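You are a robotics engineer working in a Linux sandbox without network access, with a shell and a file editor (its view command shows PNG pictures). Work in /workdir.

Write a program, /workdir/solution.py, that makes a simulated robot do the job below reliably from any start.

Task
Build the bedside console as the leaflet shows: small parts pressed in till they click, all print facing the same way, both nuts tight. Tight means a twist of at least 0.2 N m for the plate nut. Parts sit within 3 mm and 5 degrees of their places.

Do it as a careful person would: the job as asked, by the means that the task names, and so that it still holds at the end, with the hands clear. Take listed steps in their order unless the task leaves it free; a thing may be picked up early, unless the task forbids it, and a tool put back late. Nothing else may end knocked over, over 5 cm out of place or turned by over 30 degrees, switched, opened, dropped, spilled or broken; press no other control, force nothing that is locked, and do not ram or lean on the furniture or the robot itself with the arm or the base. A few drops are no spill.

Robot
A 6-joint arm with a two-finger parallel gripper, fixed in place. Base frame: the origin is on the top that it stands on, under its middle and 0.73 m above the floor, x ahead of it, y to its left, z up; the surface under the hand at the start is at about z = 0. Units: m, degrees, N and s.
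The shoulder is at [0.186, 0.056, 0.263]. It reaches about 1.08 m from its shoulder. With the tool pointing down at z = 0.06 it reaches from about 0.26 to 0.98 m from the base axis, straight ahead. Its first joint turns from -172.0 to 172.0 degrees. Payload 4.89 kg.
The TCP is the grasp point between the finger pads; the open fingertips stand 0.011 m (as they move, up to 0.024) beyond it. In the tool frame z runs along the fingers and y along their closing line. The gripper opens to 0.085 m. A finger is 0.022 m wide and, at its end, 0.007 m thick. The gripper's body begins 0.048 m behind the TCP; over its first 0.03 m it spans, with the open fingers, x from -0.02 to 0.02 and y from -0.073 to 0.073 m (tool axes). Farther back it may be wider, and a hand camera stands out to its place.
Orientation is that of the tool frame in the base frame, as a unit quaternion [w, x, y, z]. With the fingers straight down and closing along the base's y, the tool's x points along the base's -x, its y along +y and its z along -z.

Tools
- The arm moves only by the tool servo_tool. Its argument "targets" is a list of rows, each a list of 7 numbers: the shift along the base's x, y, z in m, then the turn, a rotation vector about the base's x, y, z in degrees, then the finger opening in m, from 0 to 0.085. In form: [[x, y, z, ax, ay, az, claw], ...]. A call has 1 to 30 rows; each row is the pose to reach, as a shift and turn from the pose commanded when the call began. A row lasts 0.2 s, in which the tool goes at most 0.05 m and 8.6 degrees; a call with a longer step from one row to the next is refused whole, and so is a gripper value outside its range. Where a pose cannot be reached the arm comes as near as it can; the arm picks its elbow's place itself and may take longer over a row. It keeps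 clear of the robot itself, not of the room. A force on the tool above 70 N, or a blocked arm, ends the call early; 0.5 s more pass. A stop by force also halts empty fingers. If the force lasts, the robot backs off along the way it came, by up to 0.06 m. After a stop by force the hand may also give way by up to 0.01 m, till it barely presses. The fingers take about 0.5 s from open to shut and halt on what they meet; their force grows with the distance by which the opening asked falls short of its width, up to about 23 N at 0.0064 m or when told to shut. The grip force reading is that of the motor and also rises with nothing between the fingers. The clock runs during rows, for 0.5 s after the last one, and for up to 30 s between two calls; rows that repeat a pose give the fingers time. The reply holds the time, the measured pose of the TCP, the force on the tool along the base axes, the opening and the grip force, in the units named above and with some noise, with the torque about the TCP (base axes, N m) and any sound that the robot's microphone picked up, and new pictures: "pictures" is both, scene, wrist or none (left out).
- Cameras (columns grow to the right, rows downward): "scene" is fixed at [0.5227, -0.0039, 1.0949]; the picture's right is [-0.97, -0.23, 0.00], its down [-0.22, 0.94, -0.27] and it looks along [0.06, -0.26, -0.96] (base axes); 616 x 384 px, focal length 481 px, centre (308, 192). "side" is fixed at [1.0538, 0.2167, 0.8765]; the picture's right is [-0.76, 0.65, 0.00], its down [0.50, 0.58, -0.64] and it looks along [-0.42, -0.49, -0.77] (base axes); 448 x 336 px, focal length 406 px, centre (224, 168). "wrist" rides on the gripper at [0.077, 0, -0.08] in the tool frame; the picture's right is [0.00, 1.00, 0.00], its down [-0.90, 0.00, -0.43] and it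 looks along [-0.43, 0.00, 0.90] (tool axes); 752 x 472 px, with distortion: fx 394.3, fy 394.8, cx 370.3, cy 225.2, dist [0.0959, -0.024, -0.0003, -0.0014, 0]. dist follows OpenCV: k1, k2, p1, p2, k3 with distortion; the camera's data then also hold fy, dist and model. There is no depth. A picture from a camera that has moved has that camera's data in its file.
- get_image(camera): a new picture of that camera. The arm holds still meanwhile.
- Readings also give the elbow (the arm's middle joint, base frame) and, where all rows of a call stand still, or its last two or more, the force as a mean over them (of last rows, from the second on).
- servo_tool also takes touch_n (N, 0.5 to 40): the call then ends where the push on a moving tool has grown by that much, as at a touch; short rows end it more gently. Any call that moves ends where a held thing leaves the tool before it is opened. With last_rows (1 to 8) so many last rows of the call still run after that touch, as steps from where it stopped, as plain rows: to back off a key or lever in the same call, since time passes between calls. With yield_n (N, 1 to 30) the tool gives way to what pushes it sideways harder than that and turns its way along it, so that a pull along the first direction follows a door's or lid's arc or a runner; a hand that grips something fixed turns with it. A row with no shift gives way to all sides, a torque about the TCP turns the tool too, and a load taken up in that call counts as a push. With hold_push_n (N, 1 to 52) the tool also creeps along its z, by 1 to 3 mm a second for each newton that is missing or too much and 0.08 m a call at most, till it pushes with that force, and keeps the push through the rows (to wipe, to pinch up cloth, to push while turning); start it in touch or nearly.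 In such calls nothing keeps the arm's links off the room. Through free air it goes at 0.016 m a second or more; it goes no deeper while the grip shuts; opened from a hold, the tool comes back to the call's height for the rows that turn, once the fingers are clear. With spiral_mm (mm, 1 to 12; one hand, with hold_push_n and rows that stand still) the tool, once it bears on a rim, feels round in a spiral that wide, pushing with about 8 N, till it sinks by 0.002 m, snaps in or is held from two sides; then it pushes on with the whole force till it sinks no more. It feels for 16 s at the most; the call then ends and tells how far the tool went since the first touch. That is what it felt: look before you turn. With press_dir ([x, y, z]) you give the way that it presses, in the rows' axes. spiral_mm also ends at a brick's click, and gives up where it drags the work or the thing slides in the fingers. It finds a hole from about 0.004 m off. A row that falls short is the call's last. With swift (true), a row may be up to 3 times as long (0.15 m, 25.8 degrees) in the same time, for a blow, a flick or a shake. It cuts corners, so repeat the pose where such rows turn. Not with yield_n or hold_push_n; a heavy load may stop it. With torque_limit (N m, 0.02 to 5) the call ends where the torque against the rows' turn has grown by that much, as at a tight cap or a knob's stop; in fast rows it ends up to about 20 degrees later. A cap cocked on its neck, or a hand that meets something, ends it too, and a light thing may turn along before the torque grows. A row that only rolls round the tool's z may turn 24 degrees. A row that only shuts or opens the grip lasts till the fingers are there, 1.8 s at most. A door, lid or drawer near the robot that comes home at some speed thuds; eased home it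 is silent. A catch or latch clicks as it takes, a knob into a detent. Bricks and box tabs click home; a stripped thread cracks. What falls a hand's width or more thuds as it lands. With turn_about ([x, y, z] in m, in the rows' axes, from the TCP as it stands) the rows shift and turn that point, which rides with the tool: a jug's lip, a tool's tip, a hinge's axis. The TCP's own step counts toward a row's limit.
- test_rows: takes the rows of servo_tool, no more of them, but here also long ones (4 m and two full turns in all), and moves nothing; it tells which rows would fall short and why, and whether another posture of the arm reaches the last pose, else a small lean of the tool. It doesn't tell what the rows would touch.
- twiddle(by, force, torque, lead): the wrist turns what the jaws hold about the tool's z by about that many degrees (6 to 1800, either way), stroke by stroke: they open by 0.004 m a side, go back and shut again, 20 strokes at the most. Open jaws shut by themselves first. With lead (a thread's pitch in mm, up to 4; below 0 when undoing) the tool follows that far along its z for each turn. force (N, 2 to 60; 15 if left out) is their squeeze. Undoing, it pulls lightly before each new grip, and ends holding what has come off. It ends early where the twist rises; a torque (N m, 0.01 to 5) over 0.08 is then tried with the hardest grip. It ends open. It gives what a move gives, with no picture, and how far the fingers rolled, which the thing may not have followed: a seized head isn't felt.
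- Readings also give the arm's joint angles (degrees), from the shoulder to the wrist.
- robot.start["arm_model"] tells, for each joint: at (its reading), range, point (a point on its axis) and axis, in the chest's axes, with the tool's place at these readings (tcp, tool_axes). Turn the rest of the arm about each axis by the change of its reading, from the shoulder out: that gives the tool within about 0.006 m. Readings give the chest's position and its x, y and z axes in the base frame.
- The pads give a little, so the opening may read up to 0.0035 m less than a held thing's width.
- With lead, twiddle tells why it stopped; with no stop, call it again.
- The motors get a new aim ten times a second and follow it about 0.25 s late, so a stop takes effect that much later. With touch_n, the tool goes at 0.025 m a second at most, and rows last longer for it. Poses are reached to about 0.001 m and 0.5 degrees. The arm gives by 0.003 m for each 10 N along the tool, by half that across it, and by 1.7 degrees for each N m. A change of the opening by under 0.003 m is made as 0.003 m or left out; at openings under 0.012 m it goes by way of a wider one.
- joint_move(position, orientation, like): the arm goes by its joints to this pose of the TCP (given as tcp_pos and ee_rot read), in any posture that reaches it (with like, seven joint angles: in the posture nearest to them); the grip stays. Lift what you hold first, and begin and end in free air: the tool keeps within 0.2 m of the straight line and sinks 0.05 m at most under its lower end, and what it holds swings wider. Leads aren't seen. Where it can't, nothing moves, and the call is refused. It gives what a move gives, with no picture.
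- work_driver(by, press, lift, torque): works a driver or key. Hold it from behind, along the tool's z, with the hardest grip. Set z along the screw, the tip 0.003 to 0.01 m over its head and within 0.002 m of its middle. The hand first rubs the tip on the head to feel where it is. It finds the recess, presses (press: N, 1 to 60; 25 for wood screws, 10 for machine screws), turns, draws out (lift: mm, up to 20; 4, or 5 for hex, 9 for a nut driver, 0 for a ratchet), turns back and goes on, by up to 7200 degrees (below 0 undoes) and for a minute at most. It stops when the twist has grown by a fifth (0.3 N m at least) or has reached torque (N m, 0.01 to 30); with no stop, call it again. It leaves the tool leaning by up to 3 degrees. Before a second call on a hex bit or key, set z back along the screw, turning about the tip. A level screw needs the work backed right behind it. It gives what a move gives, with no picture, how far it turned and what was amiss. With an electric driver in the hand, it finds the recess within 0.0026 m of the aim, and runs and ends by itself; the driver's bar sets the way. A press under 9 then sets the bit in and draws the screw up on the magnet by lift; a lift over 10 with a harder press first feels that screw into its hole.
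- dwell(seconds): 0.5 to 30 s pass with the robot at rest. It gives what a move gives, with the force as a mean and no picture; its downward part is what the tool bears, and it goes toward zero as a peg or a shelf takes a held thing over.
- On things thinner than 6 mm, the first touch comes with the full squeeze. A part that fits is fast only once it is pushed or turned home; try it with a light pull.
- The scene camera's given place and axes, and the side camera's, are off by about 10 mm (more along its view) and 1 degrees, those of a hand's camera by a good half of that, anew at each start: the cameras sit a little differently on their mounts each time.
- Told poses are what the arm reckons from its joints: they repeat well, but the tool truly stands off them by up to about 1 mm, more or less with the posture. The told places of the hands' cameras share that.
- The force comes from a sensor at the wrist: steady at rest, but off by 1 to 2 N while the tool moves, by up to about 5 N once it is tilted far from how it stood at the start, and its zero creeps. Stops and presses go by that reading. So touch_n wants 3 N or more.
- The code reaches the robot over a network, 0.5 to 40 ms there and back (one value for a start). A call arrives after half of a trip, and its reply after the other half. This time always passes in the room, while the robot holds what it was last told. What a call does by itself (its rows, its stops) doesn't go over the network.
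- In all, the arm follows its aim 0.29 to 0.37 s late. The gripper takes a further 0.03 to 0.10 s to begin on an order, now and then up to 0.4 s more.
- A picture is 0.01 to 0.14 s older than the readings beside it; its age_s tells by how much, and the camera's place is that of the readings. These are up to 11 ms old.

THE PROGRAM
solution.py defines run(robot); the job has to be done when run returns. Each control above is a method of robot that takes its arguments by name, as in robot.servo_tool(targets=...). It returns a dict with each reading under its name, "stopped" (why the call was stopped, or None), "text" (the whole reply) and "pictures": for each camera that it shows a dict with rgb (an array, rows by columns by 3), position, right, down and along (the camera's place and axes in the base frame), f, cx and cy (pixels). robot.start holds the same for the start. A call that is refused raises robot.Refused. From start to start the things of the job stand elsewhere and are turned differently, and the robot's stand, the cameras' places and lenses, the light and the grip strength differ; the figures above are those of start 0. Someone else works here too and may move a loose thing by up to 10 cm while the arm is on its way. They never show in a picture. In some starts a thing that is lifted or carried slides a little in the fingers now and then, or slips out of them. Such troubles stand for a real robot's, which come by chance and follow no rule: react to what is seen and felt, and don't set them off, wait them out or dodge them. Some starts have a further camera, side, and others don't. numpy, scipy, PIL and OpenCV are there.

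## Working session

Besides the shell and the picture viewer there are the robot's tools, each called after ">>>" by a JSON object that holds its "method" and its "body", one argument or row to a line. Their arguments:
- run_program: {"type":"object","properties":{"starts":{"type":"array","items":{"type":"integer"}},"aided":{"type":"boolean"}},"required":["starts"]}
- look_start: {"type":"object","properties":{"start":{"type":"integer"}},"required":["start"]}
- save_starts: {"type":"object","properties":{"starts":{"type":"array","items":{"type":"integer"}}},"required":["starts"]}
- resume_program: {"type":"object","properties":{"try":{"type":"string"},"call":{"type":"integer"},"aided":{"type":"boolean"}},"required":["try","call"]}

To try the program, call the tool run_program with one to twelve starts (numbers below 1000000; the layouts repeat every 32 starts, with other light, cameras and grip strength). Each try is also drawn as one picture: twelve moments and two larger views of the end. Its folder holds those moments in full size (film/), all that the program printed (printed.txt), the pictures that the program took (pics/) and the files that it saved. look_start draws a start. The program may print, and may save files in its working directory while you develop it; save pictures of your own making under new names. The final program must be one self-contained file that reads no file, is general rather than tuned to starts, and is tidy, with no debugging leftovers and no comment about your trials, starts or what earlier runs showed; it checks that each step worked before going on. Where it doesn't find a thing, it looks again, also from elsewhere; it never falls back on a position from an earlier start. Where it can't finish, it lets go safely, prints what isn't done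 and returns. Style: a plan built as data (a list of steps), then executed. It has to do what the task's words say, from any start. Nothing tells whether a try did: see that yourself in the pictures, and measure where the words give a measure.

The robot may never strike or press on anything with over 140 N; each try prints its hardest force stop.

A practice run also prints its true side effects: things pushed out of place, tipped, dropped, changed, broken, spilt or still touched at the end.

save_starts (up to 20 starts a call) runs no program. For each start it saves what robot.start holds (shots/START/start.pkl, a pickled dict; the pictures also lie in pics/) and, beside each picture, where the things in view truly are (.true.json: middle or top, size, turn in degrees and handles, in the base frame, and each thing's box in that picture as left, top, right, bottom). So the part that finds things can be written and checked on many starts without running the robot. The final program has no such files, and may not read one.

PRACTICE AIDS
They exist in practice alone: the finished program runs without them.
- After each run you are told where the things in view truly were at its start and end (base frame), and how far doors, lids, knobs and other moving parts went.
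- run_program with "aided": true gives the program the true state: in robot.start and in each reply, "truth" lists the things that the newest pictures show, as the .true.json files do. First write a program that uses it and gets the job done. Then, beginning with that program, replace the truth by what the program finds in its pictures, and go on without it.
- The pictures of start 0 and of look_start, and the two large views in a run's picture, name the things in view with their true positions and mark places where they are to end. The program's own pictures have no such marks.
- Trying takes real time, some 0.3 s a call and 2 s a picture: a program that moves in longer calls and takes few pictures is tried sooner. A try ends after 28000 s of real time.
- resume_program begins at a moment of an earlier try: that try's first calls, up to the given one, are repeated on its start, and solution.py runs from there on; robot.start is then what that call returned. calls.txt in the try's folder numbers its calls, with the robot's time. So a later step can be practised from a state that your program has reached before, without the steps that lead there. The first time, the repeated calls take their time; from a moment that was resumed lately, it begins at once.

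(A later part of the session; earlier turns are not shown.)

```bash
cd /workdir && cat src/d_arm.py src/e_find.py | head -c 29900
```

```text
# ---------------------------------------------------------------- the arm's shape and reach

FIRST_JOINT = np.array([0.06, 0.0, 0.263])
UPPER_ARM, FOREARM = 0.425, 0.392
STAND_BOXES = ([box(-110, 160, -215, 135, 55, 105)] + post(-70, -170, 31, 105, 1000)
               + post(60, 0, 80, 105, 150) + post(60, 0, 66, 150, 330))


def tool_pose(point, yaw, lean=0.0, side=0.0):
    """The tool at a point, pointing down with its camera on the side opposite `yaw`, then
    tipped toward `yaw` and sideways."""
    return frame(*point, yaw) @ rolled(side) @ pitched(180 - lean)


def heading(tool):
    return np.degrees(np.arctan2(-tool[0, 1], tool[1, 1]))


def bearing(pose):
    """Direction in degrees and distance of a pose from the first joint."""
    x, y = pose[:2, 3] - FIRST_JOINT[:2]
    return np.degrees(np.arctan2(y, x)), np.hypot(x, y)


def posture(tool):
    """The first and the last joint's angles and balls round the links; None if out of reach."""
    wrist = tool[:3, 3] - 0.242 * tool[:3, 2]
    x, y, _ = wrist - FIRST_JOINT
    if np.hypot(x, y) < 0.15:
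        return None
    swing = np.arctan2(y, x) - np.arcsin(0.134 / np.hypot(x, y))
    ahead = np.array([np.cos(swing), np.sin(swing), 0])
    left = np.array([-ahead[1], ahead[0], 0])
    pivot = unit(np.cross(left, tool[:3, 2]))
    roll = np.degrees(np.arctan2(-pivot @ tool[:3, 1], pivot @ tool[:3, 0]))
    knuckle = wrist + 0.1 * pivot
    out, up = (knuckle - FIRST_JOINT) @ ahead, knuckle[2] - FIRST_JOINT[2]
    span = np.hypot(out, up)
    if not 0.153 < span < 0.815 or out < 0.11 or abs(roll) > 172 or abs(swing) > np.radians(165):
        return None
    rise = np.arctan2(up, out) + np.arccos(
        (span ** 2 + UPPER_ARM ** 2 - FOREARM ** 2) / (2 * UPPER_ARM * span))
    elbow = FIRST_JOINT + UPPER_ARM * (np.cos(rise) * ahead + np.sin(rise) * UP)
    links = [(elbow + 0.138 * left, elbow - 0.01 * left, 0.065, 3),
             (elbow + 0.007 * left, knuckle - 0.127 * left, 0.048, 12),
             (knuckle - 0.145 * left, knuckle, 0.05, 5), (knuckle + 0.015 * pivot, wrist, 0.05, 4),
             (wrist - 0.015 * tool[:3, 2], wrist + 0.1 * tool[:3, 2], 0.048, 4)]
    balls = np.vstack([np.c_[np.linspace(a, b, count), np.full(count, radius)]
                       for a, b, radius, count in links])
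    return np.degrees(swing), roll, balls


@functools.lru_cache(maxsize=None)
def hand_balls(opening):
    """Balls round the fingers, their linkage, the gripper's body and the camera."""
    gap, tip = opening / 2, finger_length(opening)
    side = [(x, gap + 0.0035, tip - 0.003 - z, 0.0035)
            for x in (-0.008, -0.003, 0.003, 0.008) for z in np.arange(0, 0.034, 0.0055)]
    side += [(x, gap + 0.007 + z / 7, tip - z, 0.004)
             for x in (-0.004, 0.004) for z in np.arange(0.007, 0.034, 0.006)]
    side += [(x, gap + y, tip - 0.046, 0.012) for x in (-0.008, 0.008) for y in (0.012, 0.026)]
    side += [(0, y, -0.062, 0.018) for y in (0.01, 0.035, 0.056)]
    body = [(0, 0, z, 0.042) for z in (-0.09, -0.115, -0.14)]
    body += [(0.083, 0, -0.092, 0.024), (0.055, 0, -0.11, 0.022), (-0.045, 0, -0.09, 0.026)]
    return np.array(side + [(x, -y, z, r) for x, y, z, r in side] + body)


def balls_in(boxes):
    """Balls that fill boxes."""
    rows = []
    for pose, half in boxes:
        radius = max(half.min(), 0.005)
        axes = [np.linspace(-max(h - radius, 0), max(h - radius, 0), int(h / max(radius, 0.01)) + 1)
                for h in half]
        rows += [(*apply(pose, point), radius) for point in itertools.product(*axes)]
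    return np.array(rows)


def balls_at(pose, balls):
    return np.c_[apply(pose, balls[:, :3]), balls[:, 3]]


def room_for(tool, carried, obstacles):
    """The least gap to the obstacles of the balls that the tool carries and, less a further
    allowance, of the arm; negative in a collision or out of reach."""
    arm = posture(tool)
    if arm is None:
        return -1.0
    balls = np.vstack([balls_at(tool, carried), arm[2] + [0, 0, 0, 0.008]])
    return min(clearance(balls, obstacles), (balls[:, 2] - balls[:, 3]).min() + 0.002)


def between(start, goal, share):
    pose = twist([0, 0, 0, *np.radians(turn_between(start, goal)) * share]) @ start
    pose[:3, 3] = start[:3, 3] + share * (goal[:3, 3] - start[:3, 3])
    return pose


def line(start, goal, pace=0.04, turn_pace=7.0):
    """Poses along the straight way to a goal, at most one pace apart."""
    turn = np.linalg.norm(turn_between(start, goal))
    count = int(max(distance(start, goal) / pace, turn / turn_pace)) + 1
    return [between(start, goal, (k + 1) / count) for k in range(count)]


def polar(tool):
    """A tool pose as bearing, distance, height, heading, lean and sideways lean."""
    lean, side = np.degrees([np.arctan2(-tool[2, 0], -tool[2, 2]), np.arcsin(tool[2, 1])])
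    return np.array([*bearing(tool), tool[2, 3], heading(tool), lean, side])


def from_polar(direction, radius, height, *angles):
    x, y, _ = FIRST_JOINT + apply(frame(yaw=direction), [radius, 0, 0])
    return tool_pose((x, y, height), *angles)


def sweep(start, goal, speed):
    """Poses on an arc round the first joint, the hand turning the way that its joint allows."""
    (swing_a, roll_a, _), (swing_b, roll_b, _) = posture(start), posture(goal)
    first = polar(start)
    change = polar(goal) - first
    turn = swing_b - swing_a - (roll_b - roll_a)
    change[3] = turn + wrap(change[3] - turn)
    length = np.linalg.norm([np.radians(change[0]) * (first[1] + max(change[1], 0)), *change[1:3]])
    count = int(max(length / 0.042, np.linalg.norm(change[3:]) / 7.0) / speed) + 1
    return [from_polar(*first + share * change) for share in np.linspace(0, 1, count + 1)[1:-1]] + [goal]


def lifted(tool, height, nearest=0.0, farthest=np.inf):
    """The tool brought up to a height and within a range of distances, drawn in or pushed out
    further if its reach demands that."""
    direction, radius, z, *angles = polar(tool)
    for shift in sorted(np.arange(-0.2, 0.2, 0.01), key=abs):
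        pose = from_polar(direction, np.clip(radius, nearest, farthest) + shift, max(z, height), *angles)
        if posture(pose):
            return pose
    return None


def route(start, goal, carried, obstacles, speed=1.0):
    """A free way between two poses over the lowest height that has one, or None."""
    least = min(0.012, *(room_for(end, carried, obstacles) for end in (start, goal))) - 0.002
    for_arm = min(0.02, *(room_for(end, carried[:0], obstacles) for end in (start, goal))) - 0.002
    padded = carried + [0, 0, 0, 0.02 - for_arm]
    heights = (0.0, 0.07, 0.085, 0.1, 0.115, 0.13, 0.16, 0.2, 0.28, 0.36, 0.44)
    for height, distances in itertools.product(heights, ((0, np.inf), (0.42, 0.8))):
        first, last = lifted(start, height, *distances), lifted(goal, height, *distances)
        if first is None or last is None or not posture(goal):
            continue
        across = sweep(first, last, speed)
        if any(room_for(pose, padded, obstacles) < for_arm for pose in across):
            continue
        up, down = line(start, first, 0.04 * speed), line(last, goal, 0.03 * speed)
        if all(room_for(pose, carried, obstacles) >= least for pose in up[:-1] + down[:-1]):
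            poses = [start] + up + across + down
            return [b for a, b in zip(poses, poses[1:]) if np.abs(a - b).max() > 1e-6] or [goal]
    return None


# ---------------------------------------------------------------- moving the arm

class Arm:
    """Sends poses to the robot and keeps its last readings."""

    def __init__(self, robot):
        self.robot, self.sounds = robot, ""
        self.read(robot.start)
        self.aim, self.opening = self.pose, min(self.width, 0.085)

    def read(self, reply):
        self.reply = reply
        w, *axis = unit(np.array(reply["ee_rot"], float))
        turn = unit(np.array(axis)) * 2 * np.arctan2(np.linalg.norm(axis), w)
        self.pose = twist([*reply["tcp_pos"], *turn])
        self.width = reply["grip_width"]
        self.force, self.torque = np.array(reply["contact_force"]), np.array(reply["torque"])
        self.sounds += "".join(row for row in reply["text"].splitlines() if row.startswith("heard"))
        return reply

    def rows(self, poses):
        rows, last = [], np.zeros(3)
        for pose in poses:
            turn = turn_between(self.aim, pose)
            last = min(turn, turn - 360 * unit(turn), key=lambda way: np.linalg.norm(way - last))
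            rows.append([*map(float, pose[:3, 3] - self.aim[:3, 3]), *map(float, last),
                         float(self.opening)])
        return rows

    def can_reach(self, poses):
        spaced = poses[::-1][::len(poses) // 20 + 1][::-1]
        return not self.robot.test_rows(targets=self.rows(spaced)).get("would fall short")

    def send(self, poses, **options):
        """One call through these poses; tells why it stopped early, if it did."""
        try:
            reply = self.read(self.robot.servo_tool(targets=self.rows(poses), **options))
        except self.robot.Refused as refusal:
            raise Trouble(f"a move was refused: {refusal}") from refusal
        self.aim = self.pose if reply["stopped"] else poses[-1]
        return reply["stopped"]

    def follow(self, poses):
        """Goes through free air."""
        for first in range(0, len(poses), 22):
            stopped = self.send(poses[first:first + 22])
            if stopped:
                raise Trouble(stopped)
        self.settle(poses[-1], 2 * MM, 1.0)
        if distance(self.pose, poses[-1]) > 5 * MM:
            raise Trouble("the arm fell short of its goal")

    def settle(self, goal, within=0.5 * MM, degrees=0.4):
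        """Corrects the pose in free air till the readings agree with the goal."""
        for _ in range(5):
            off, turn = distance(self.pose, goal), np.linalg.norm(turn_between(self.pose, goal))
            if off < within and turn < degrees:
                return
            far = distance(self.pose, self.aim) > 1.3 * MM
            self.aim = self.pose if far else between(self.aim, self.pose, 0.5)
            stopped = self.send(line(self.aim, goal, 0.02, 4)[:20] + [goal])
            if stopped:
                raise Trouble(stopped)

    def go(self, goal, pace=0.03):
        self.follow(line(self.aim, goal, pace))

    def feel(self, goal, force):
        """Goes gently toward a goal; tells whether something was in the way."""
        return bool(self.send(line(self.aim, goal, 0.004), touch_n=force))

    def set_fingers(self, opening):
        self.opening = min(opening, 0.085)
        self.send([self.aim])

    def push(self, force, rows=1, **options):
        """Pushes along the tool till it sinks no more, and takes the load off again."""
        self.send([self.aim] * rows, hold_push_n=force, **options)
        reached = self.pose
        if not self.reply["stopped"]:
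            self.aim = reached @ frame(z=0.32 * MM * max(0.0, -self.force @ reached[:3, 2]))
            self.send(line(self.aim, reached, 0.005))

    def picture(self):
        self.send([self.aim], pictures="wrist")
        return self.reply["pictures"]["wrist"]


# ---------------------------------------------------------------- finding the leaflet

LEAFLET_SLOPE = twist([0, 0, 0, np.radians(64), 0, 0])


def spot_leaflet(shots, chassis):
    """Likeness and pose of the middle of the foot of the leaflet behind the chassis."""
    pattern = np.full((100, 380, 3), (190, 180, 160), np.uint8)
    pattern[13:84, 210:362] = (150, 115, 45)
    for x, y, width, depth in WINDOWS:
        cv2.fillConvexPoly(pattern, (oblong(width, depth, 0, x, y)[:, :2] / 2
                                     + (286, 48)).astype(np.int32), (130, 130, 130))
    cv2.fillConvexPoly(pattern, np.array([(63, 50), (82, 93), (191, 64), (178, 12)]), (125, 95, 40))
    pattern = tints(cv2.GaussianBlur(pattern, (0, 0), 2)[::4, ::4])
    best = (-1.0, None)
    for behind in np.arange(0.12, 0.36, 0.005):
        plane = chassis @ frame(y=behind) @ LEAFLET_SLOPE @ frame(y=0.048)
        views = [shot.plan(plane, (0.5, 0.048), 0.004) for shot in shots
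                 if apply(inverse(plane), shot.eye)[2] > 0.1]
        if not views:
            continue
        count = sum(covered.astype(np.float32) for _, covered in views)[..., None]
        total = sum(tints(image) * covered[..., None] for image, covered in views)
        mean = (total + 0.1 * total.sum((0, 1)) / max(count.sum(), 1)) / (count + 0.1)
        likeness = cv2.matchTemplate(mean.astype(np.float32), pattern, cv2.TM_CCOEFF_NORMED)[0]
        if likeness.max() > best[0]:
            best = likeness.max(), chassis @ frame(likeness.argmax() * 0.004 - 0.33, behind)
    return best


# ---------------------------------------------------------------- finding the parts

def colour_likeness(tint, colour, white):
    """Near 1 where tints are those of a colour, whether lit, in the shade or washed out."""
    seen, expected = tint - tints(white), tints(white * colour) - tints(white)
    hue = expected[..., :2]
    share = np.clip((seen[..., :2] * hue).sum(-1) / ((hue * hue).sum(-1) + 1e-3), 0.65, 1.1)
    red, blue = (seen[..., k] - share * hue[..., k] for k in (0, 1))
    return np.exp(-0.5 * (((red - blue) / 0.65) ** 2 + ((red + blue) / 0.35) ** 2
                          + ((seen[..., 2] - expected[..., 2]) / 0.3) ** 2))


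def slopes(image):
    """A picture's slopes along its rows and columns, and as vectors of twice their angle."""
    root = np.sqrt(image.astype(np.float32))
    gx, gy = (cv2.Sobel(root, -1, k, 1 - k, scale=0.25) for k in (1, 0))
    return gx, gy, (gx * gx - gy * gy).sum(2), 2 * (gx * gy).sum(2)


class TopView:
    """Many shots laid on one level plane: mean tints, and edges as doubled-angle vectors."""

    def __init__(self, shots, plane, half, pitch, cover):
        self.plane, self.pitch = plane, pitch
        total = weights = 0
        for shot in shots:
            image, covered = shot.plan(plane, half, pitch)
            rows, columns = covered.shape
            v, u = np.mgrid[0:rows:8, 0:columns:8]
            points = self.place(u.ravel(), v.ravel(), covered.shape)
            weight = (~hidden(points, shot.eye, cover)) / (
                0.05 + np.linalg.norm(points - shot.eye, axis=1)) ** 4
            weight = cv2.resize(weight.reshape(u.shape).astype(np.float32), (columns, rows))
            weight *= cv2.erode(covered.astype(np.uint8), np.ones((3, 3), np.uint8))
            _, _, cos, sin = slopes(image)
            norm = np.hypot(cos, sin) + 0.5 ** 2
            total = total + np.dstack([tints(image), cos / norm, sin / norm]) * weight[..., None]
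            weights = weights + weight
        mean = total / (weights[..., None] + 1e-3)
        self.tint, self.edge = mean[..., :3], (mean[..., 3].copy(), mean[..., 4].copy())

    def place(self, u, v, shape):
        return apply(self.plane, np.c_[u - shape[1] // 2, v - shape[0] // 2, 0 * u] * self.pitch)

    def candidates(self, kind, white, taken):
        """The likeliest poses of a part whose top lies in the plane, off the boxes taken."""
        x, y, z = kind.edges[:, PLACE].T / MM
        outer = (np.abs(x) > kind.size[0] / 2 - 1.1) | (np.abs(y) > kind.size[1] / 2 - 1.1)
        outline = kind.edges[(np.abs(z - kind.top) < 1.2) & (np.abs(kind.edges[:, ALONG] @ UP) < 0.5)
                             & (outer | (kind.symmetry < 360) | kind.large)]
        step = np.degrees(4 * self.pitch / (np.hypot(*kind.size[:2]) * MM))
        colour = colour_likeness(self.tint, kind.colour, white).astype(np.float32)
        reach = int(np.linalg.norm(outline[:, :2], axis=1).max() / self.pitch) + 3

        def summed(image, points, values):
            kernel = np.zeros((2 * reach + 1, 2 * reach + 1), np.float32)
            u, v = (points[:, :2] / self.pitch + reach).round().astype(int).T
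            np.add.at(kernel, (v, u), values / len(points))
            return cv2.filter2D(image, -1, cv2.GaussianBlur(kernel, (0, 0), 0.6),
                                borderType=cv2.BORDER_CONSTANT)

        best, best_turn = np.zeros_like(colour), np.zeros_like(colour)
        for turn in np.arange(0, 360 if kind is PLATE else min(kind.symmetry, 180) or 1, step):
            points = apply(frame(yaw=turn), outline[:, PLACE])
            angles = 2 * (np.arctan2(outline[:, 4], outline[:, 3]) + np.radians(turn))
            score = -(summed(self.edge[0], points, np.cos(angles))
                      + summed(self.edge[1], points, np.sin(angles)))
            score *= summed(colour, apply(frame(yaw=turn), top_points(kind)), 1.0)
            best_turn[score > best] = turn
            best = np.maximum(best, score)
        poses = []
        while len(poses) < 6 and best.max() > 0.08:
            v, u = np.unravel_index(best.argmax(), best.shape)
            x, y, z = self.place(u, v, best.shape)[0]
            pose = frame(x, y, z, yaw_of(self.plane) + best_turn[v, u])
            if not overlaps(kind, pose, taken):
                poses.append(pose)
            cv2.circle(best, (int(u), int(v)), 6, 0, -1)
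        return poses


def top_points(kind):
    """Points on a part's top face."""
    if kind.large:
        return kind.skin[:, PLACE]
    u, v = np.mgrid[-0.25:0.26:0.1, -0.25:0.26:0.1]
    return np.c_[u.ravel() * kind.size[0], v.ravel() * kind.size[1], np.full(u.size, kind.top)] * MM


def overlaps(kind, pose, boxes):
    """Whether an upright part would stand on or in any of the boxes."""
    points = apply(pose, top_points(kind)) * [1, 1, 0] + 1.5 * MM * UP
    return clearance(np.c_[points, np.full(len(points), 2 * MM)], boxes) < 0


def best_views(shots, points, cover, count=4):
    """The shots that show these points best."""
    merits = [shot.sees(points, cover).mean() ** 2 / np.linalg.norm(points.mean(0) - shot.eye)
              for shot in shots]
    return [shots[k] for k in np.argsort(merits)[::-1][:count] if merits[k] > 0.3 * max(merits)]


def print_contrast(kind, pose, shots):
    """How much more print there is at a part's label than where it would be after a half turn,
    as the logarithm of the ratio; None if no shot shows both places."""
    x, y, width, depth, axis = kind.label
    energies = []
    for shot in shots:
        views = [shot.plan(pose @ frame(yaw=turn) @ frame(x * MM, y * MM, kind.top * MM),
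                           (width * MM / 2, depth * MM / 2), 0.5 * MM) for turn in (0, 180)]
        if unit(apply(inverse(pose), shot.eye))[2] > 0.45 and all(covered.all() for _, covered in views):
            energies.append([np.mean(np.diff(np.log(image.mean(2) + 12), axis=1 - axis) ** 2) + 1e-5
                             for image, _ in views])
    return np.subtract(*np.log(np.sum(energies, axis=0))) if energies else None


def colour_match(kind, pose, shots, white, cover):
    """How well the colours that the shots show on a part agree with those of its kind."""
    places, normals = apply(pose, kind.skin[:, PLACE]), kind.skin[:, NORMAL] @ pose[:3, :3].T
    total, weights = 0.0, 1e-3
    for shot in shots:
        weight = np.maximum((unit(shot.eye - places) * normals).sum(1), 0) * shot.sees(places, cover)
        seen = tints(shot.rgb[shot.cells(shot.project(places))])
        total += weight @ colour_likeness(seen, kind.skin[:, COLOUR], white)
        weights += weight.sum()
    return total / weights


@dataclass
class Sighting:
    """A pose that a part may have. The merit tells how well shape, colour and print fit there,
    and the weight how much evidence there is for it."""
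    kind: Kind
    pose: np.ndarray
    merit: float = 0.0
    weight: float = 0.0


def examine(kind, guess, shots, white, cover, spread=IN_PLANE):
    """Fits a part near a guess."""
    views = best_views(shots, apply(guess, kind.skin[:, PLACE]), cover)
    if not views:
        return Sighting(kind, guess)
    pose, merit, count = fit(kind.edges, guess, views, kind.core, cover, spread)
    merit *= np.sqrt(colour_match(kind, pose, views, white, cover))
    contrast = print_contrast(kind, pose, views) if kind.label else None
    if contrast is not None:
        merit *= 1 + 0.15 * np.tanh(contrast - 0.5)
    return Sighting(kind, pose, merit, (merit - 0.25) * count / len(views))


def sightings(kinds, shots, middle, half, white, cover, taken):
    """Where parts of these kinds may stand upright on the table, the likeliest first."""
    found, views = [], {}
    for kind in kinds:
        pitch = 3 * MM if kind.large else 1.5 * MM
        level = min((3, 16, 23, 34), key=lambda z: abs(z - kind.top)) * MM
        if (level, pitch) not in views:
            views[level, pitch] = TopView(shots, raised(middle, level), half, pitch, cover)
        found += [examine(kind, raised(pose, -level) @ frame(yaw=turn), shots, white, cover + taken)
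                  for pose in views[level, pitch].candidates(kind, white, taken)
                  for turn in ((0, 180) if kind.symmetry == 360 else (0,))]
    return sorted(found, key=lambda sighting: -sighting.merit)


# ---------------------------------------------------------------- finding a part that has fallen

class Clues:
    """A shot made ready for rating many poses of one kind of part at once."""

    def __init__(self, shot, kind, white):
        self.shot, smooth = shot, cv2.GaussianBlur(shot.rgb.astype(np.float32), (0, 0), 0.8)
        gx, gy, cos, sin = slopes(smooth)
        ridges = cv2.Canny(*((100 * g).astype(np.int16) for g in (gx, gy)), 14, 28, L2gradient=True) > 0
        angles = np.arctan2(sin, cos)
        self.gaps = np.array([
            cv2.distanceTransform(np.uint8(~ridges | (np.cos(angles - k * np.pi / 4) > -0.7)), cv2.DIST_L2, 3)
            for k in range(8)])
        colours, self.which = np.unique(kind.skin[:, COLOUR], axis=0, return_inverse=True)
        self.colours = np.array([colour_likeness(tints(smooth), colour, white) for colour in colours])
        self.edges, self.skin = kind.edges.astype(np.float32), kind.skin.astype(np.float32)

    def rate(self, poses, slack, samples):
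        """For each pose, the share of its edges that lie within about `slack` metres of one in
        the picture, and the share of its skin that has the right colour."""
        shot, to_camera = self.shot, (inverse(self.shot.pose) @ poses).astype(np.float32)
        turn, shift = to_camera[:, :3, :3].transpose(0, 2, 1), to_camera[:, None, :3, 3]
        eye = -(shift @ to_camera[:, :3, :3])[:, 0]

        def facing(rows, normal):
            return eye @ rows[:, normal].T > (rows[:, normal] * rows[:, PLACE]).sum(1)

        def share(values, visible, cells):
            return (np.where(shot.free[cells], values, 0.3) * visible).sum(1) / (visible.sum(1) + 1)

        edges = self.edges[np.linspace(0, len(self.edges) - 1, samples).astype(int)]
        places, along = edges[:, PLACE] @ turn + shift, edges[:, ALONG] @ turn
        du, dv = (along[..., k] * places[..., 2] - places[..., k] * along[..., 2] for k in (0, 1))
        cells = shot.cells(shot.pixels(places))
        gaps = self.gaps[((np.arctan2(dv, du) * (8 / np.pi) + 16.5).astype(int) % 8, *cells)]
        a, b = facing(edges, FACE_A), facing(edges, FACE_B)
        shape = share(1 / (1 + (gaps * places[..., 2] / (slack * shot.lens[0, 0])) ** 2),
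                      np.where(edges[:, OUTLINE] > 0, a ^ b, a | b), cells)
        rows = np.linspace(0, len(self.skin) - 1, min(samples // 2, len(self.skin))).astype(int)
        cells = shot.cells(shot.pixels(self.skin[rows, PLACE] @ turn + shift))
        return shape, share(self.colours[(self.which.ravel()[rows], *cells)],
                            facing(self.skin[rows], NORMAL), cells)


class Ground:
    """The height of the table and of the things on it, round a pose on the table."""
    PITCH, CELLS = 2 * MM, 500

    def __init__(self, middle, boxes):
        self.corner, self.table = middle[:2, 3] - self.PITCH * self.CELLS / 2, middle[2, 3]
        self.heights = np.full((self.CELLS, self.CELLS), self.table, np.float32)
        corners = np.array(list(itertools.product((-1, 1), repeat=3)))
        for points in sorted((apply(pose, half * corners) for pose, half in boxes),
                             key=lambda points: points[:, 2].max()):
            cv2.fillConvexPoly(self.heights, cv2.convexHull(self.cells(points)), points[:, 2].max())

    def cells(self, points):
        return np.clip((points[..., :2] - self.corner) / self.PITCH, 0, self.CELLS - 1).astype(np.int32)

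    def gap(self, kind, poses):
        """How far a part floats over the ground in each of these poses."""
        points = kind.hull[::3 if kind.large else 5] @ poses[:, :3, :3].transpose(0, 2, 1) + poses[:, None, :3, 3]
        cells = self.cells(points)
        return (points[..., 2] - self.heights[cells[..., 1], cells[..., 0]]).min(1)

    def bears(self, kind, pose):
        """Whether a part can lie so: not in the air, and not inside another thing."""
        centre = apply(pose, kind.centre)
        column, row = self.cells(centre)
        return self.gap(kind, pose[None])[0] < 0.006 and (kind.large or centre[2] > self.heights[row, column] - 0.007)


def likely_poses(kind, near, scatter, shots, white, ground):
    """Poses round a place in which a part may lie, however it has fallen. Many random poses are
    let down on the ground, and the best of them are improved in ever smaller steps."""
    random = np.random.default_rng(len(shots))
    clues = [Clues(shot, kind, white) for shot in shots]
    quarter_turns = Rotation.create_group("O").as_matrix()

    def rate(poses, slack, samples):
        ratings = []
        for batch in np.array_split(poses, len(poses) // 2000 + 1):
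            shape, colour = np.mean([clue.rate(batch, slack, samples) for clue in clues], axis=0)
            gap = ground.gap(kind, batch)
            ratings.append(shape * colour - 20 * np.maximum(np.abs(gap + 0.003) - 0.006, 0))
        return np.concatenate(ratings)

    def shaken(poses, count, shift, turns):
        """So many copies of each pose, shifted at random and turned about the part's centre."""
        poses = np.repeat(poses, count, axis=0)
        centres = poses[:, :3, :3] @ kind.centre + poses[:, :3, 3] + random.normal(0, shift, (len(poses), 3))
        poses[:, :3, :3] = turns(poses[:, :3, :3])
        poses[:, :3, 3] = centres - poses[:, :3, :3] @ kind.centre
        return poses

    def tipped(spread):
        return lambda axes: Rotation.from_rotvec(random.normal(0, spread, (len(axes), 3))).as_matrix() @ axes

    def tumbled(axes):
        flat = tipped((0, 0, 4))(quarter_turns[random.integers(24, size=len(axes))])
        return np.where(random.random((len(axes), 1, 1)) < 0.5, flat, tipped(2)(flat))

    def let_down(poses):
        poses[:, 2, 3] -= np.concatenate([ground.gap(kind, batch) for batch in np.array_split(poses, 50)])
        return poses

    def best_of(poses, count, slack, samples, keep):
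        """The best of each run of `count` poses, and of these the `keep` best."""
        ratings = rate(poses, slack, samples).reshape(-1, count)
        best = np.arange(len(ratings)) * count + ratings.argmax(1)
        return poses[best[np.argsort(-ratings.max(1))[:keep]]]

    def improved(poses, schedule):
        for step, keep in schedule:
            trials = shaken(poses, 30, step, tipped(step / np.abs(kind.hull - kind.centre).max()))
            trials[::30] = poses
            poses = best_of(trials, 30, max(0.7 * step, 0.8 * MM), 120, keep)
        return poses

    def distinct(poses, count):
        chosen = []
        for pose in poses:
            if all(not alike(kind, pose, other) for other in chosen):
                chosen.append(pose)
        return np.array(chosen[:count])

    turns = tipped((0.12, 0.08, 0.25)) if kind.large else tumbled
    poses = best_of(let_down(shaken(near[None], int(1.3e6 * scatter), scatter, turns)), 1, 4 * MM, 48, 400)
    if not kind.large:
        poses = best_of(let_down(shaken(poses, 150, 4 * MM, tumbled)), 150, 3 * MM, 48, 300)
    poses = improved(poses, [(4 * MM, 200), (3 * MM, 150), (3 * MM, 100), (2 * MM, 80), (2 * MM, 60),
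                             (1.2 * MM, 60), (1.2 * MM, 60), (0.7 * MM, 60)])
    if not kind.large:
        poses = shaken(distinct(poses, 3), 24, 0, lambda axes: axes @ np.resize(quarter_turns, axes.shape))
        poses = improved(poses, [(2 * MM, 72), (1.2 * MM, 60), (1.2 * MM, 50), (0.7 * MM, 50)])
    return distinct(poses, 12)


def alike(kind, a, b):
    """Whether two poses of a part look much the same."""
    off = inverse(a) @ b
    spin = abs(wrap(yaw_of(off) * 360 / kind.symmetry)) * kind.symmetry / 360 if kind.symmetry else 0
    return (np.linalg.norm(apply(off, kind.centre) - kind.centre) < 5 * MM
            and max(tilt_of(off), spin) < (3 if kind.large else 15))


def levelled(kind, pose, table):
    """The pose laid flat on the table if it is nearly so."""
    if not kind.symmetry:
        pose = pose @ frame(yaw=np.degrees(np.arctan2(pose[2, 1], pose[2, 0])))
    for rest in kind.rests():
        off = pose @ inverse(rest)
        flat = frame(*apply(pose, kind.centre)[:2], table, yaw_of(off)) @ rest
        if np.abs(apply(flat, kind.hull) - apply(pose, kind.hull)).max() < 2.5 * MM:
            return flat
    return pose
```

```bash
cd /workdir && cat src/d_arm.py src/e_find.py | tail -c +29901; cat src/f_bench.py
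```

```text
# ---------------------------------------------------------------- knowing the bench

WORK_AREA = (0.56, 0.42)    # half sizes of the area round the chassis where the kit lies
BEYOND = [box(540, 1500, -600, 200, 0, 70), box(540, 1500, 200, 600, 0, 280),
          box(-1500, -540, -600, 600, 0, 200)]


@dataclass(eq=False)
class Part:
    kind: Kind
    pose: np.ndarray = None     # None while it is not known where the part is
    last_seen: np.ndarray = None
    mounted: bool = False

    def lose(self, near):
        self.last_seen, self.pose, self.mounted = near, None, False


class Bench:
    """What is known of the chassis, the leaflet and the parts, and how to look at them."""

    def __init__(self, arm, kinds):
        self.arm, self.parts = arm, [Part(kind) for kind in kinds]
        self.mount, self.white = np.eye(4), None
        self.chassis = self.leaflet = None
        self.console_lost = False

    def tall_things(self):
        """The stand, the leaflet and the wall behind it; till the leaflet is found, any place
        where it may be."""
        if self.chassis is None:
            return STAND_BOXES + [box(-2000, 2000, -2000, 2000, 0, 200)]
        foot, half = (self.chassis @ frame(y=0.2), 330) if self.leaflet is None else (self.leaflet, 214)
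        return (STAND_BOXES + placed(foot @ LEAFLET_SLOPE, [box(-half, half, 0, 305, -90, 1)])
                + placed(foot, [box(-half, half, 80, 210, 0, 150), box(-2000, 2000, 205, 400, 0, 1500)]))

    def low_things(self, without=None):
        boxes = placed(self.chassis, CHASSIS_BOXES)
        for part in self.parts:
            if part.pose is not None and part is not without:
                boxes += placed(part.pose, part.kind.boxes)
        return boxes

    def cover(self, without=None):
        return self.tall_things() + self.low_things(without)

    def obstacles(self, without=None):
        if self.chassis is None:
            return self.tall_things()
        return self.tall_things() + placed(self.chassis, BEYOND) + self.low_things(without)

    def travel(self, goal, load=None, held=None, speed=1.0, beyond=()):
        """Goes to a pose if there is a free way and the poses beyond it can be reached too."""
        balls = hand_balls(round(self.arm.width, 3))
        way = route(self.arm.aim, goal, balls if load is None else np.vstack([balls, load]),
                    self.obstacles(held), speed)
        if way is None or not self.arm.can_reach(way + list(beyond)):
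            return False
        self.arm.follow(way)
        return True

    def shot(self):
        return Shot(self.arm.picture(), self.mount, self.arm.pose, self.arm.width)

    def look_at(self, point, height, turn=0.0, lean=0.0):
        """A shot of a point from this height, the camera facing `turn` off the way outward from
        the arm's base as nearly as there is room for; None if there is none."""
        outward = bearing(frame(*point))[0] - 12
        obstacles, cover = self.obstacles(), self.tall_things()
        options = itertools.product((0, 25, -25, 50, -50, 90, -90, 130, -130, 165, -165),
                                    (0, 12, -12, 24, -24, 36, 48), (1.0, 1.3))
        for aside, tip, farther in sorted(options, key=lambda o: abs(o[0]) / 4 + abs(o[1]) + 60 * o[2]):
            tool = tool_pose(point, outward + turn + aside, lean + tip) @ frame(z=-height * farther)
            eye = apply(tool, [0.077, 0, -0.08])
            if (room_for(tool, hand_balls(0.085), obstacles) > 0.025
                    and (self.chassis is None or not hidden(np.array([point]), eye, cover)[0])
                    and self.travel(tool)):
                return self.shot()
        return None

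    def looks_at(self, point, height, turns, lean=0.0):
        return [shot for shot in (self.look_at(point, height, turn, lean) for turn in turns) if shot]

    def find_chassis(self):
        """Finds the chassis in the fixed cameras' pictures, or else with the hand camera."""
        def anywhere(shot):
            return spot_chassis(shot, frame(0.45), 0.65, range(0, 360, 5), 0.005)

        def from_the_hand():
            for direction, radius in itertools.product((0, -35, 35, -70, 70), (0.55, 0.8)):
                self.chassis = None
                shot = self.look_at(from_polar(direction, radius, 0, 0, 0)[:3, 3], 0.36)
                if shot:
                    yield anywhere(shot)

        fixed = [anywhere(Shot(picture)) for name, picture in self.arm.robot.start["pictures"].items()
                 if name != "wrist"]
        for likeness, guess in itertools.chain(sorted(fixed, key=lambda s: -s[0]), from_the_hand()):
            if likeness > 0.5:
                self.chassis = guess
                shot = self.look_at(guess[:3, 3], 0.3)
                if shot:
                    likeness, self.chassis = spot_chassis(shot, guess, 0.12, range(-40, 41, 2), 0.003)
                    if likeness > 0.55:
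                        return shot
        raise Trouble("the chassis was not found")

    def calibrate(self):
        """Finds the chassis and measures it and the camera's mount; gives the shots taken."""
        views = ((0, 0.17, -110, 0), (-0.05, 0.13, 0, 0), (0.05, 0.13, 80, 0), (0, 0.17, 160, 0),
                 (0, 0.2, 20, 25))
        for aside in (0, 30, -30):
            shots = [self.find_chassis()]
            for x, height, turn, lean in views:
                shots += self.looks_at(apply(self.chassis, [x, 0, 0]), height, [turn + aside], lean)
            rough = [spot_chassis(shot, self.chassis, 0.04, range(-4, 5, 2), 0.002)[1] for shot in shots]
            chassis, mount, quality = calibrate(shots, rough)
            if quality > 0.6 and len(shots) > 3:
                self.chassis, self.mount = chassis, mount
                for shot in shots:
                    shot.remount(mount)
                return shots
        raise Trouble("the chassis could not be measured")

    def fitted(self):
        """The kinds of the mounted parts, and their seats."""
        return [(part.kind, inverse(self.chassis) @ part.pose) for part in self.parts if part.mounted]

    def fit_console(self, guess, shots, others):
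        """Fits the chassis together with all that is mounted on it."""
        edges, own = [CHASSIS_EDGES], CHASSIS_BOXES[:1] + SOCKET_WALLS
        for kind, seat in self.fitted():
            edges, own = edges + [edges_at(seat, kind.edges[::2])], own + placed(seat, kind.boxes)
        return fit(np.vstack(edges), guess, shots, own, self.tall_things() + others, IN_PLANE)

    def move_console(self, chassis, least):
        """Takes a new pose for the console if it has shifted by more than a least amount."""
        ends = [[-STUD_X * MM, 0, 0], [STUD_X * MM, 0, 0]]
        if np.linalg.norm(apply(chassis, ends) - apply(self.chassis, ends), axis=1).mean() > least:
            for part in self.parts:
                if part.mounted:
                    part.pose = chassis @ inverse(self.chassis) @ part.pose
            self.chassis = chassis

    def track_console(self, others):
        """Looks whether the console is still about where it was, and follows a small shift."""
        chassis, quality, count = self.fit_console(self.chassis, [self.shot()], others)
        if count > 100 and quality > 0.5:
            self.move_console(chassis, 3 * MM)
        self.console_lost = count > 45 and quality < 0.42

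    def find_console(self):
        """Measures the console again, in case it has been shifted."""
        for turns in ((0, 90), (-90, 170)):
            shots = self.looks_at(self.chassis[:3, 3], 0.26, turns)
            guesses = [spot_chassis(shot, self.chassis, 0.13, range(-44, 45, 2), 0.003, self.fitted())[1]
                       for shot in shots]
            if shots:
                fits = [self.fit_console(guess, shots, []) for guess in [self.chassis] + guesses]
                chassis, quality, _ = max(fits, key=lambda result: result[1])
                if quality > 0.5:
                    self.move_console(chassis, 1.5 * MM)
                    self.console_lost = False
                    return
        raise Trouble("the console was not found again")

    def cover_area(self, shots, views):
        """Adds shots till every spot of the work area that can be seen is in so many of them."""
        x, y = np.mgrid[-0.48:0.49:0.06, -0.33:0.34:0.06]
        spots = apply(self.chassis, np.c_[x.ravel(), y.ravel(), np.full(x.size, 0.02)])
        cover = self.tall_things()
        spots = spots[[clearance(np.array([[*spot, 0.005], [*(spot + 0.06 * UP), 0]]), cover) > 0
                       for spot in spots]]

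        def shown(shot):
            return shot.sees(spots, cover) & (np.linalg.norm(spots - shot.eye, axis=1) < 0.5)

        lacking = views - sum(shown(shot).astype(int) for shot in shots) + np.zeros(len(spots))
        apart = np.linalg.norm(spots[:, None] - spots[None], axis=2)
        while (lacking > 0).any():
            gain = (apart < 0.16) @ (lacking > 0) - 12 * np.linalg.norm(spots - self.arm.pose[:3, 3], axis=1)
            target = np.where(lacking > 0, gain, -np.inf).argmax()
            shot = self.look_at(spots[target], 0.25, 35 * (len(shots) % 3 - 1))
            if shot:
                shots.append(shot)
                lacking -= shown(shot) & (apart[target] > 0.01)
            lacking[target] -= 1 if shot else views

    def lost(self):
        return [part for part in self.parts if part.pose is None]

    def standing(self, kinds, shots, middle, half):
        """The sightings of parts that stand upright on a free place of the table."""
        return sightings(kinds, shots, middle, half, self.white, self.tall_things(),
                         self.low_things() + placed(self.chassis, BEYOND))

    def identify(self, shots):
        """Gives places to the lost parts that the shots show, to the plainest ones first."""
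        for large, least in ((True, 0.6), (False, 0.66), (False, 0.55)):
            kinds = dict.fromkeys(part.kind for part in self.lost() if part.kind.large == large)
            for found in self.standing(kinds, shots, self.chassis, np.add(WORK_AREA, 0.15 * large)):
                wanting = [part for part in self.lost() if part.kind is found.kind]
                if wanting and found.merit > least and not overlaps(found.kind, found.pose, self.low_things()):
                    wanting[0].pose = found.pose

    def survey(self, shots):
        """Seeks the lost parts all over the work area."""
        for views in (2, 4):
            self.cover_area(shots, views)
            if self.white is None:
                self.white = np.median([np.median(shot.rgb[shot.free > 0], axis=0) for shot in shots], axis=0)
            if self.leaflet is None:
                likeness, foot = spot_leaflet(shots, self.chassis)
                self.leaflet = foot if likeness > 0.55 else None
            self.identify(shots)
            if not self.lost():
                return

    def seek(self, part, near, turns):
        """Looks for a lost part round a pose, however it lies, and then at the likeliest spot
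        from close by; tells whether it is there."""
        kind, middle = part.kind, frame(*near[:2, 3], self.chassis[2, 3])
        shots = self.looks_at(middle[:3, 3], 0.3 if kind.large else 0.2, turns)
        cover, ground = self.cover(), Ground(middle, self.low_things())

        def likeliest(guesses, views):
            found = [examine(kind, guess, views, self.white, cover, FREE) for guess in guesses]
            found = [sighting for sighting in found if ground.bears(kind, sighting.pose)]
            most = max((sighting.weight for sighting in found), default=0)
            return max((sighting for sighting in found if sighting.weight > 0.75 * most),
                       key=lambda sighting: sighting.merit, default=Sighting(kind, near))

        if not shots:
            return False
        upright = [found.pose for found in self.standing([kind], shots, middle, (0.18, 0.18))[:4]]
        best = likeliest(upright + list(likely_poses(kind, near, 0.045, shots, self.white, ground)), shots)
        if best.merit > 0.35 and not kind.large:
            shots = self.looks_at(apply(best.pose, kind.centre), 0.09, (-135, -45, 45, 135), 25) or shots
            best = likeliest([best.pose, *likely_poses(kind, best.pose, 0.01, shots, self.white, ground)], shots)
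        if best.merit > 0.45:
            part.pose = levelled(kind, best.pose, ground.table)
        return part.pose is not None

    def search(self):
        """Seeks each lost part round the place where it last was, then everywhere on the table
        in case it stands upright, and then in a wider round."""
        self.arm.set_fingers(0.085)
        if self.console_lost:
            self.find_console()
        for part in self.lost():
            for turns in ((0, 90, -90), (160, 45, -45)):
                if part.last_seen is None or self.seek(part, part.last_seen, turns):
                    break
        if self.lost():
            self.survey([])
        for part in self.lost():
            for radius, direction in itertools.product((0.1, 0.2), range(0, 360, 60)):
                shift = apply(frame(yaw=direction + 300 * radius), [radius, 0, 0])
                if part.last_seen is None or self.seek(part, frame(*shift) @ part.last_seen, (0, 80, -80)):
                    break

    def review(self, target):
        """Measures a part from where the hand is, and checks its loose neighbours; those that
        are not there any more count as lost."""
        shots, kind, pose = [self.shot()], target.kind, target.pose
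        for part in self.parts:
            if part.pose is None or part.mounted or part is target or distance(part.pose, pose) > 0.15:
                continue
            cover = self.cover(part)
            if (shots[0].sees(apply(part.pose, top_points(part.kind)), cover).all()
                    and examine(part.kind, part.pose, shots, self.white, cover).merit < 0.25):
                part.lose(part.pose)
        guesses = [pose] + [frame(*apply(frame(yaw=yaw_of(pose) + turn), [step * MM, 0, 0])) @ pose
                            for turn in (0, 90, 180, 270) for step in (4, 8)]
        if kind.label and tilt_of(pose) < 3:
            guesses.append(pose @ frame(yaw=180))
        found = max((examine(kind, guess, shots, self.white, self.cover(target)) for guess in guesses),
                    key=lambda sighting: sighting.merit)
        if not kind.symmetry and tilt_of(pose) < 3:
            found.pose[:3, :3] = pose[:3, :3]
        target.pose = found.pose
        if found.merit < 0.4:
            target.lose(pose)

    def lies_at(self, part, goal):
        """Looks whether a part lies at a pose."""
        self.arm.set_fingers(0.085)
        shots = self.looks_at(goal[:3, 3], 0.17 if part.kind.large else 0.1, (0, 90), 20)
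        found = examine(part.kind, goal, shots, self.white, self.cover(part), FREE)
        points = part.kind.hull if part.kind.large else part.kind.centre
        return found.merit > 0.4 and np.abs(apply(found.pose, points) - apply(goal, points)).max() < 3 * MM
```

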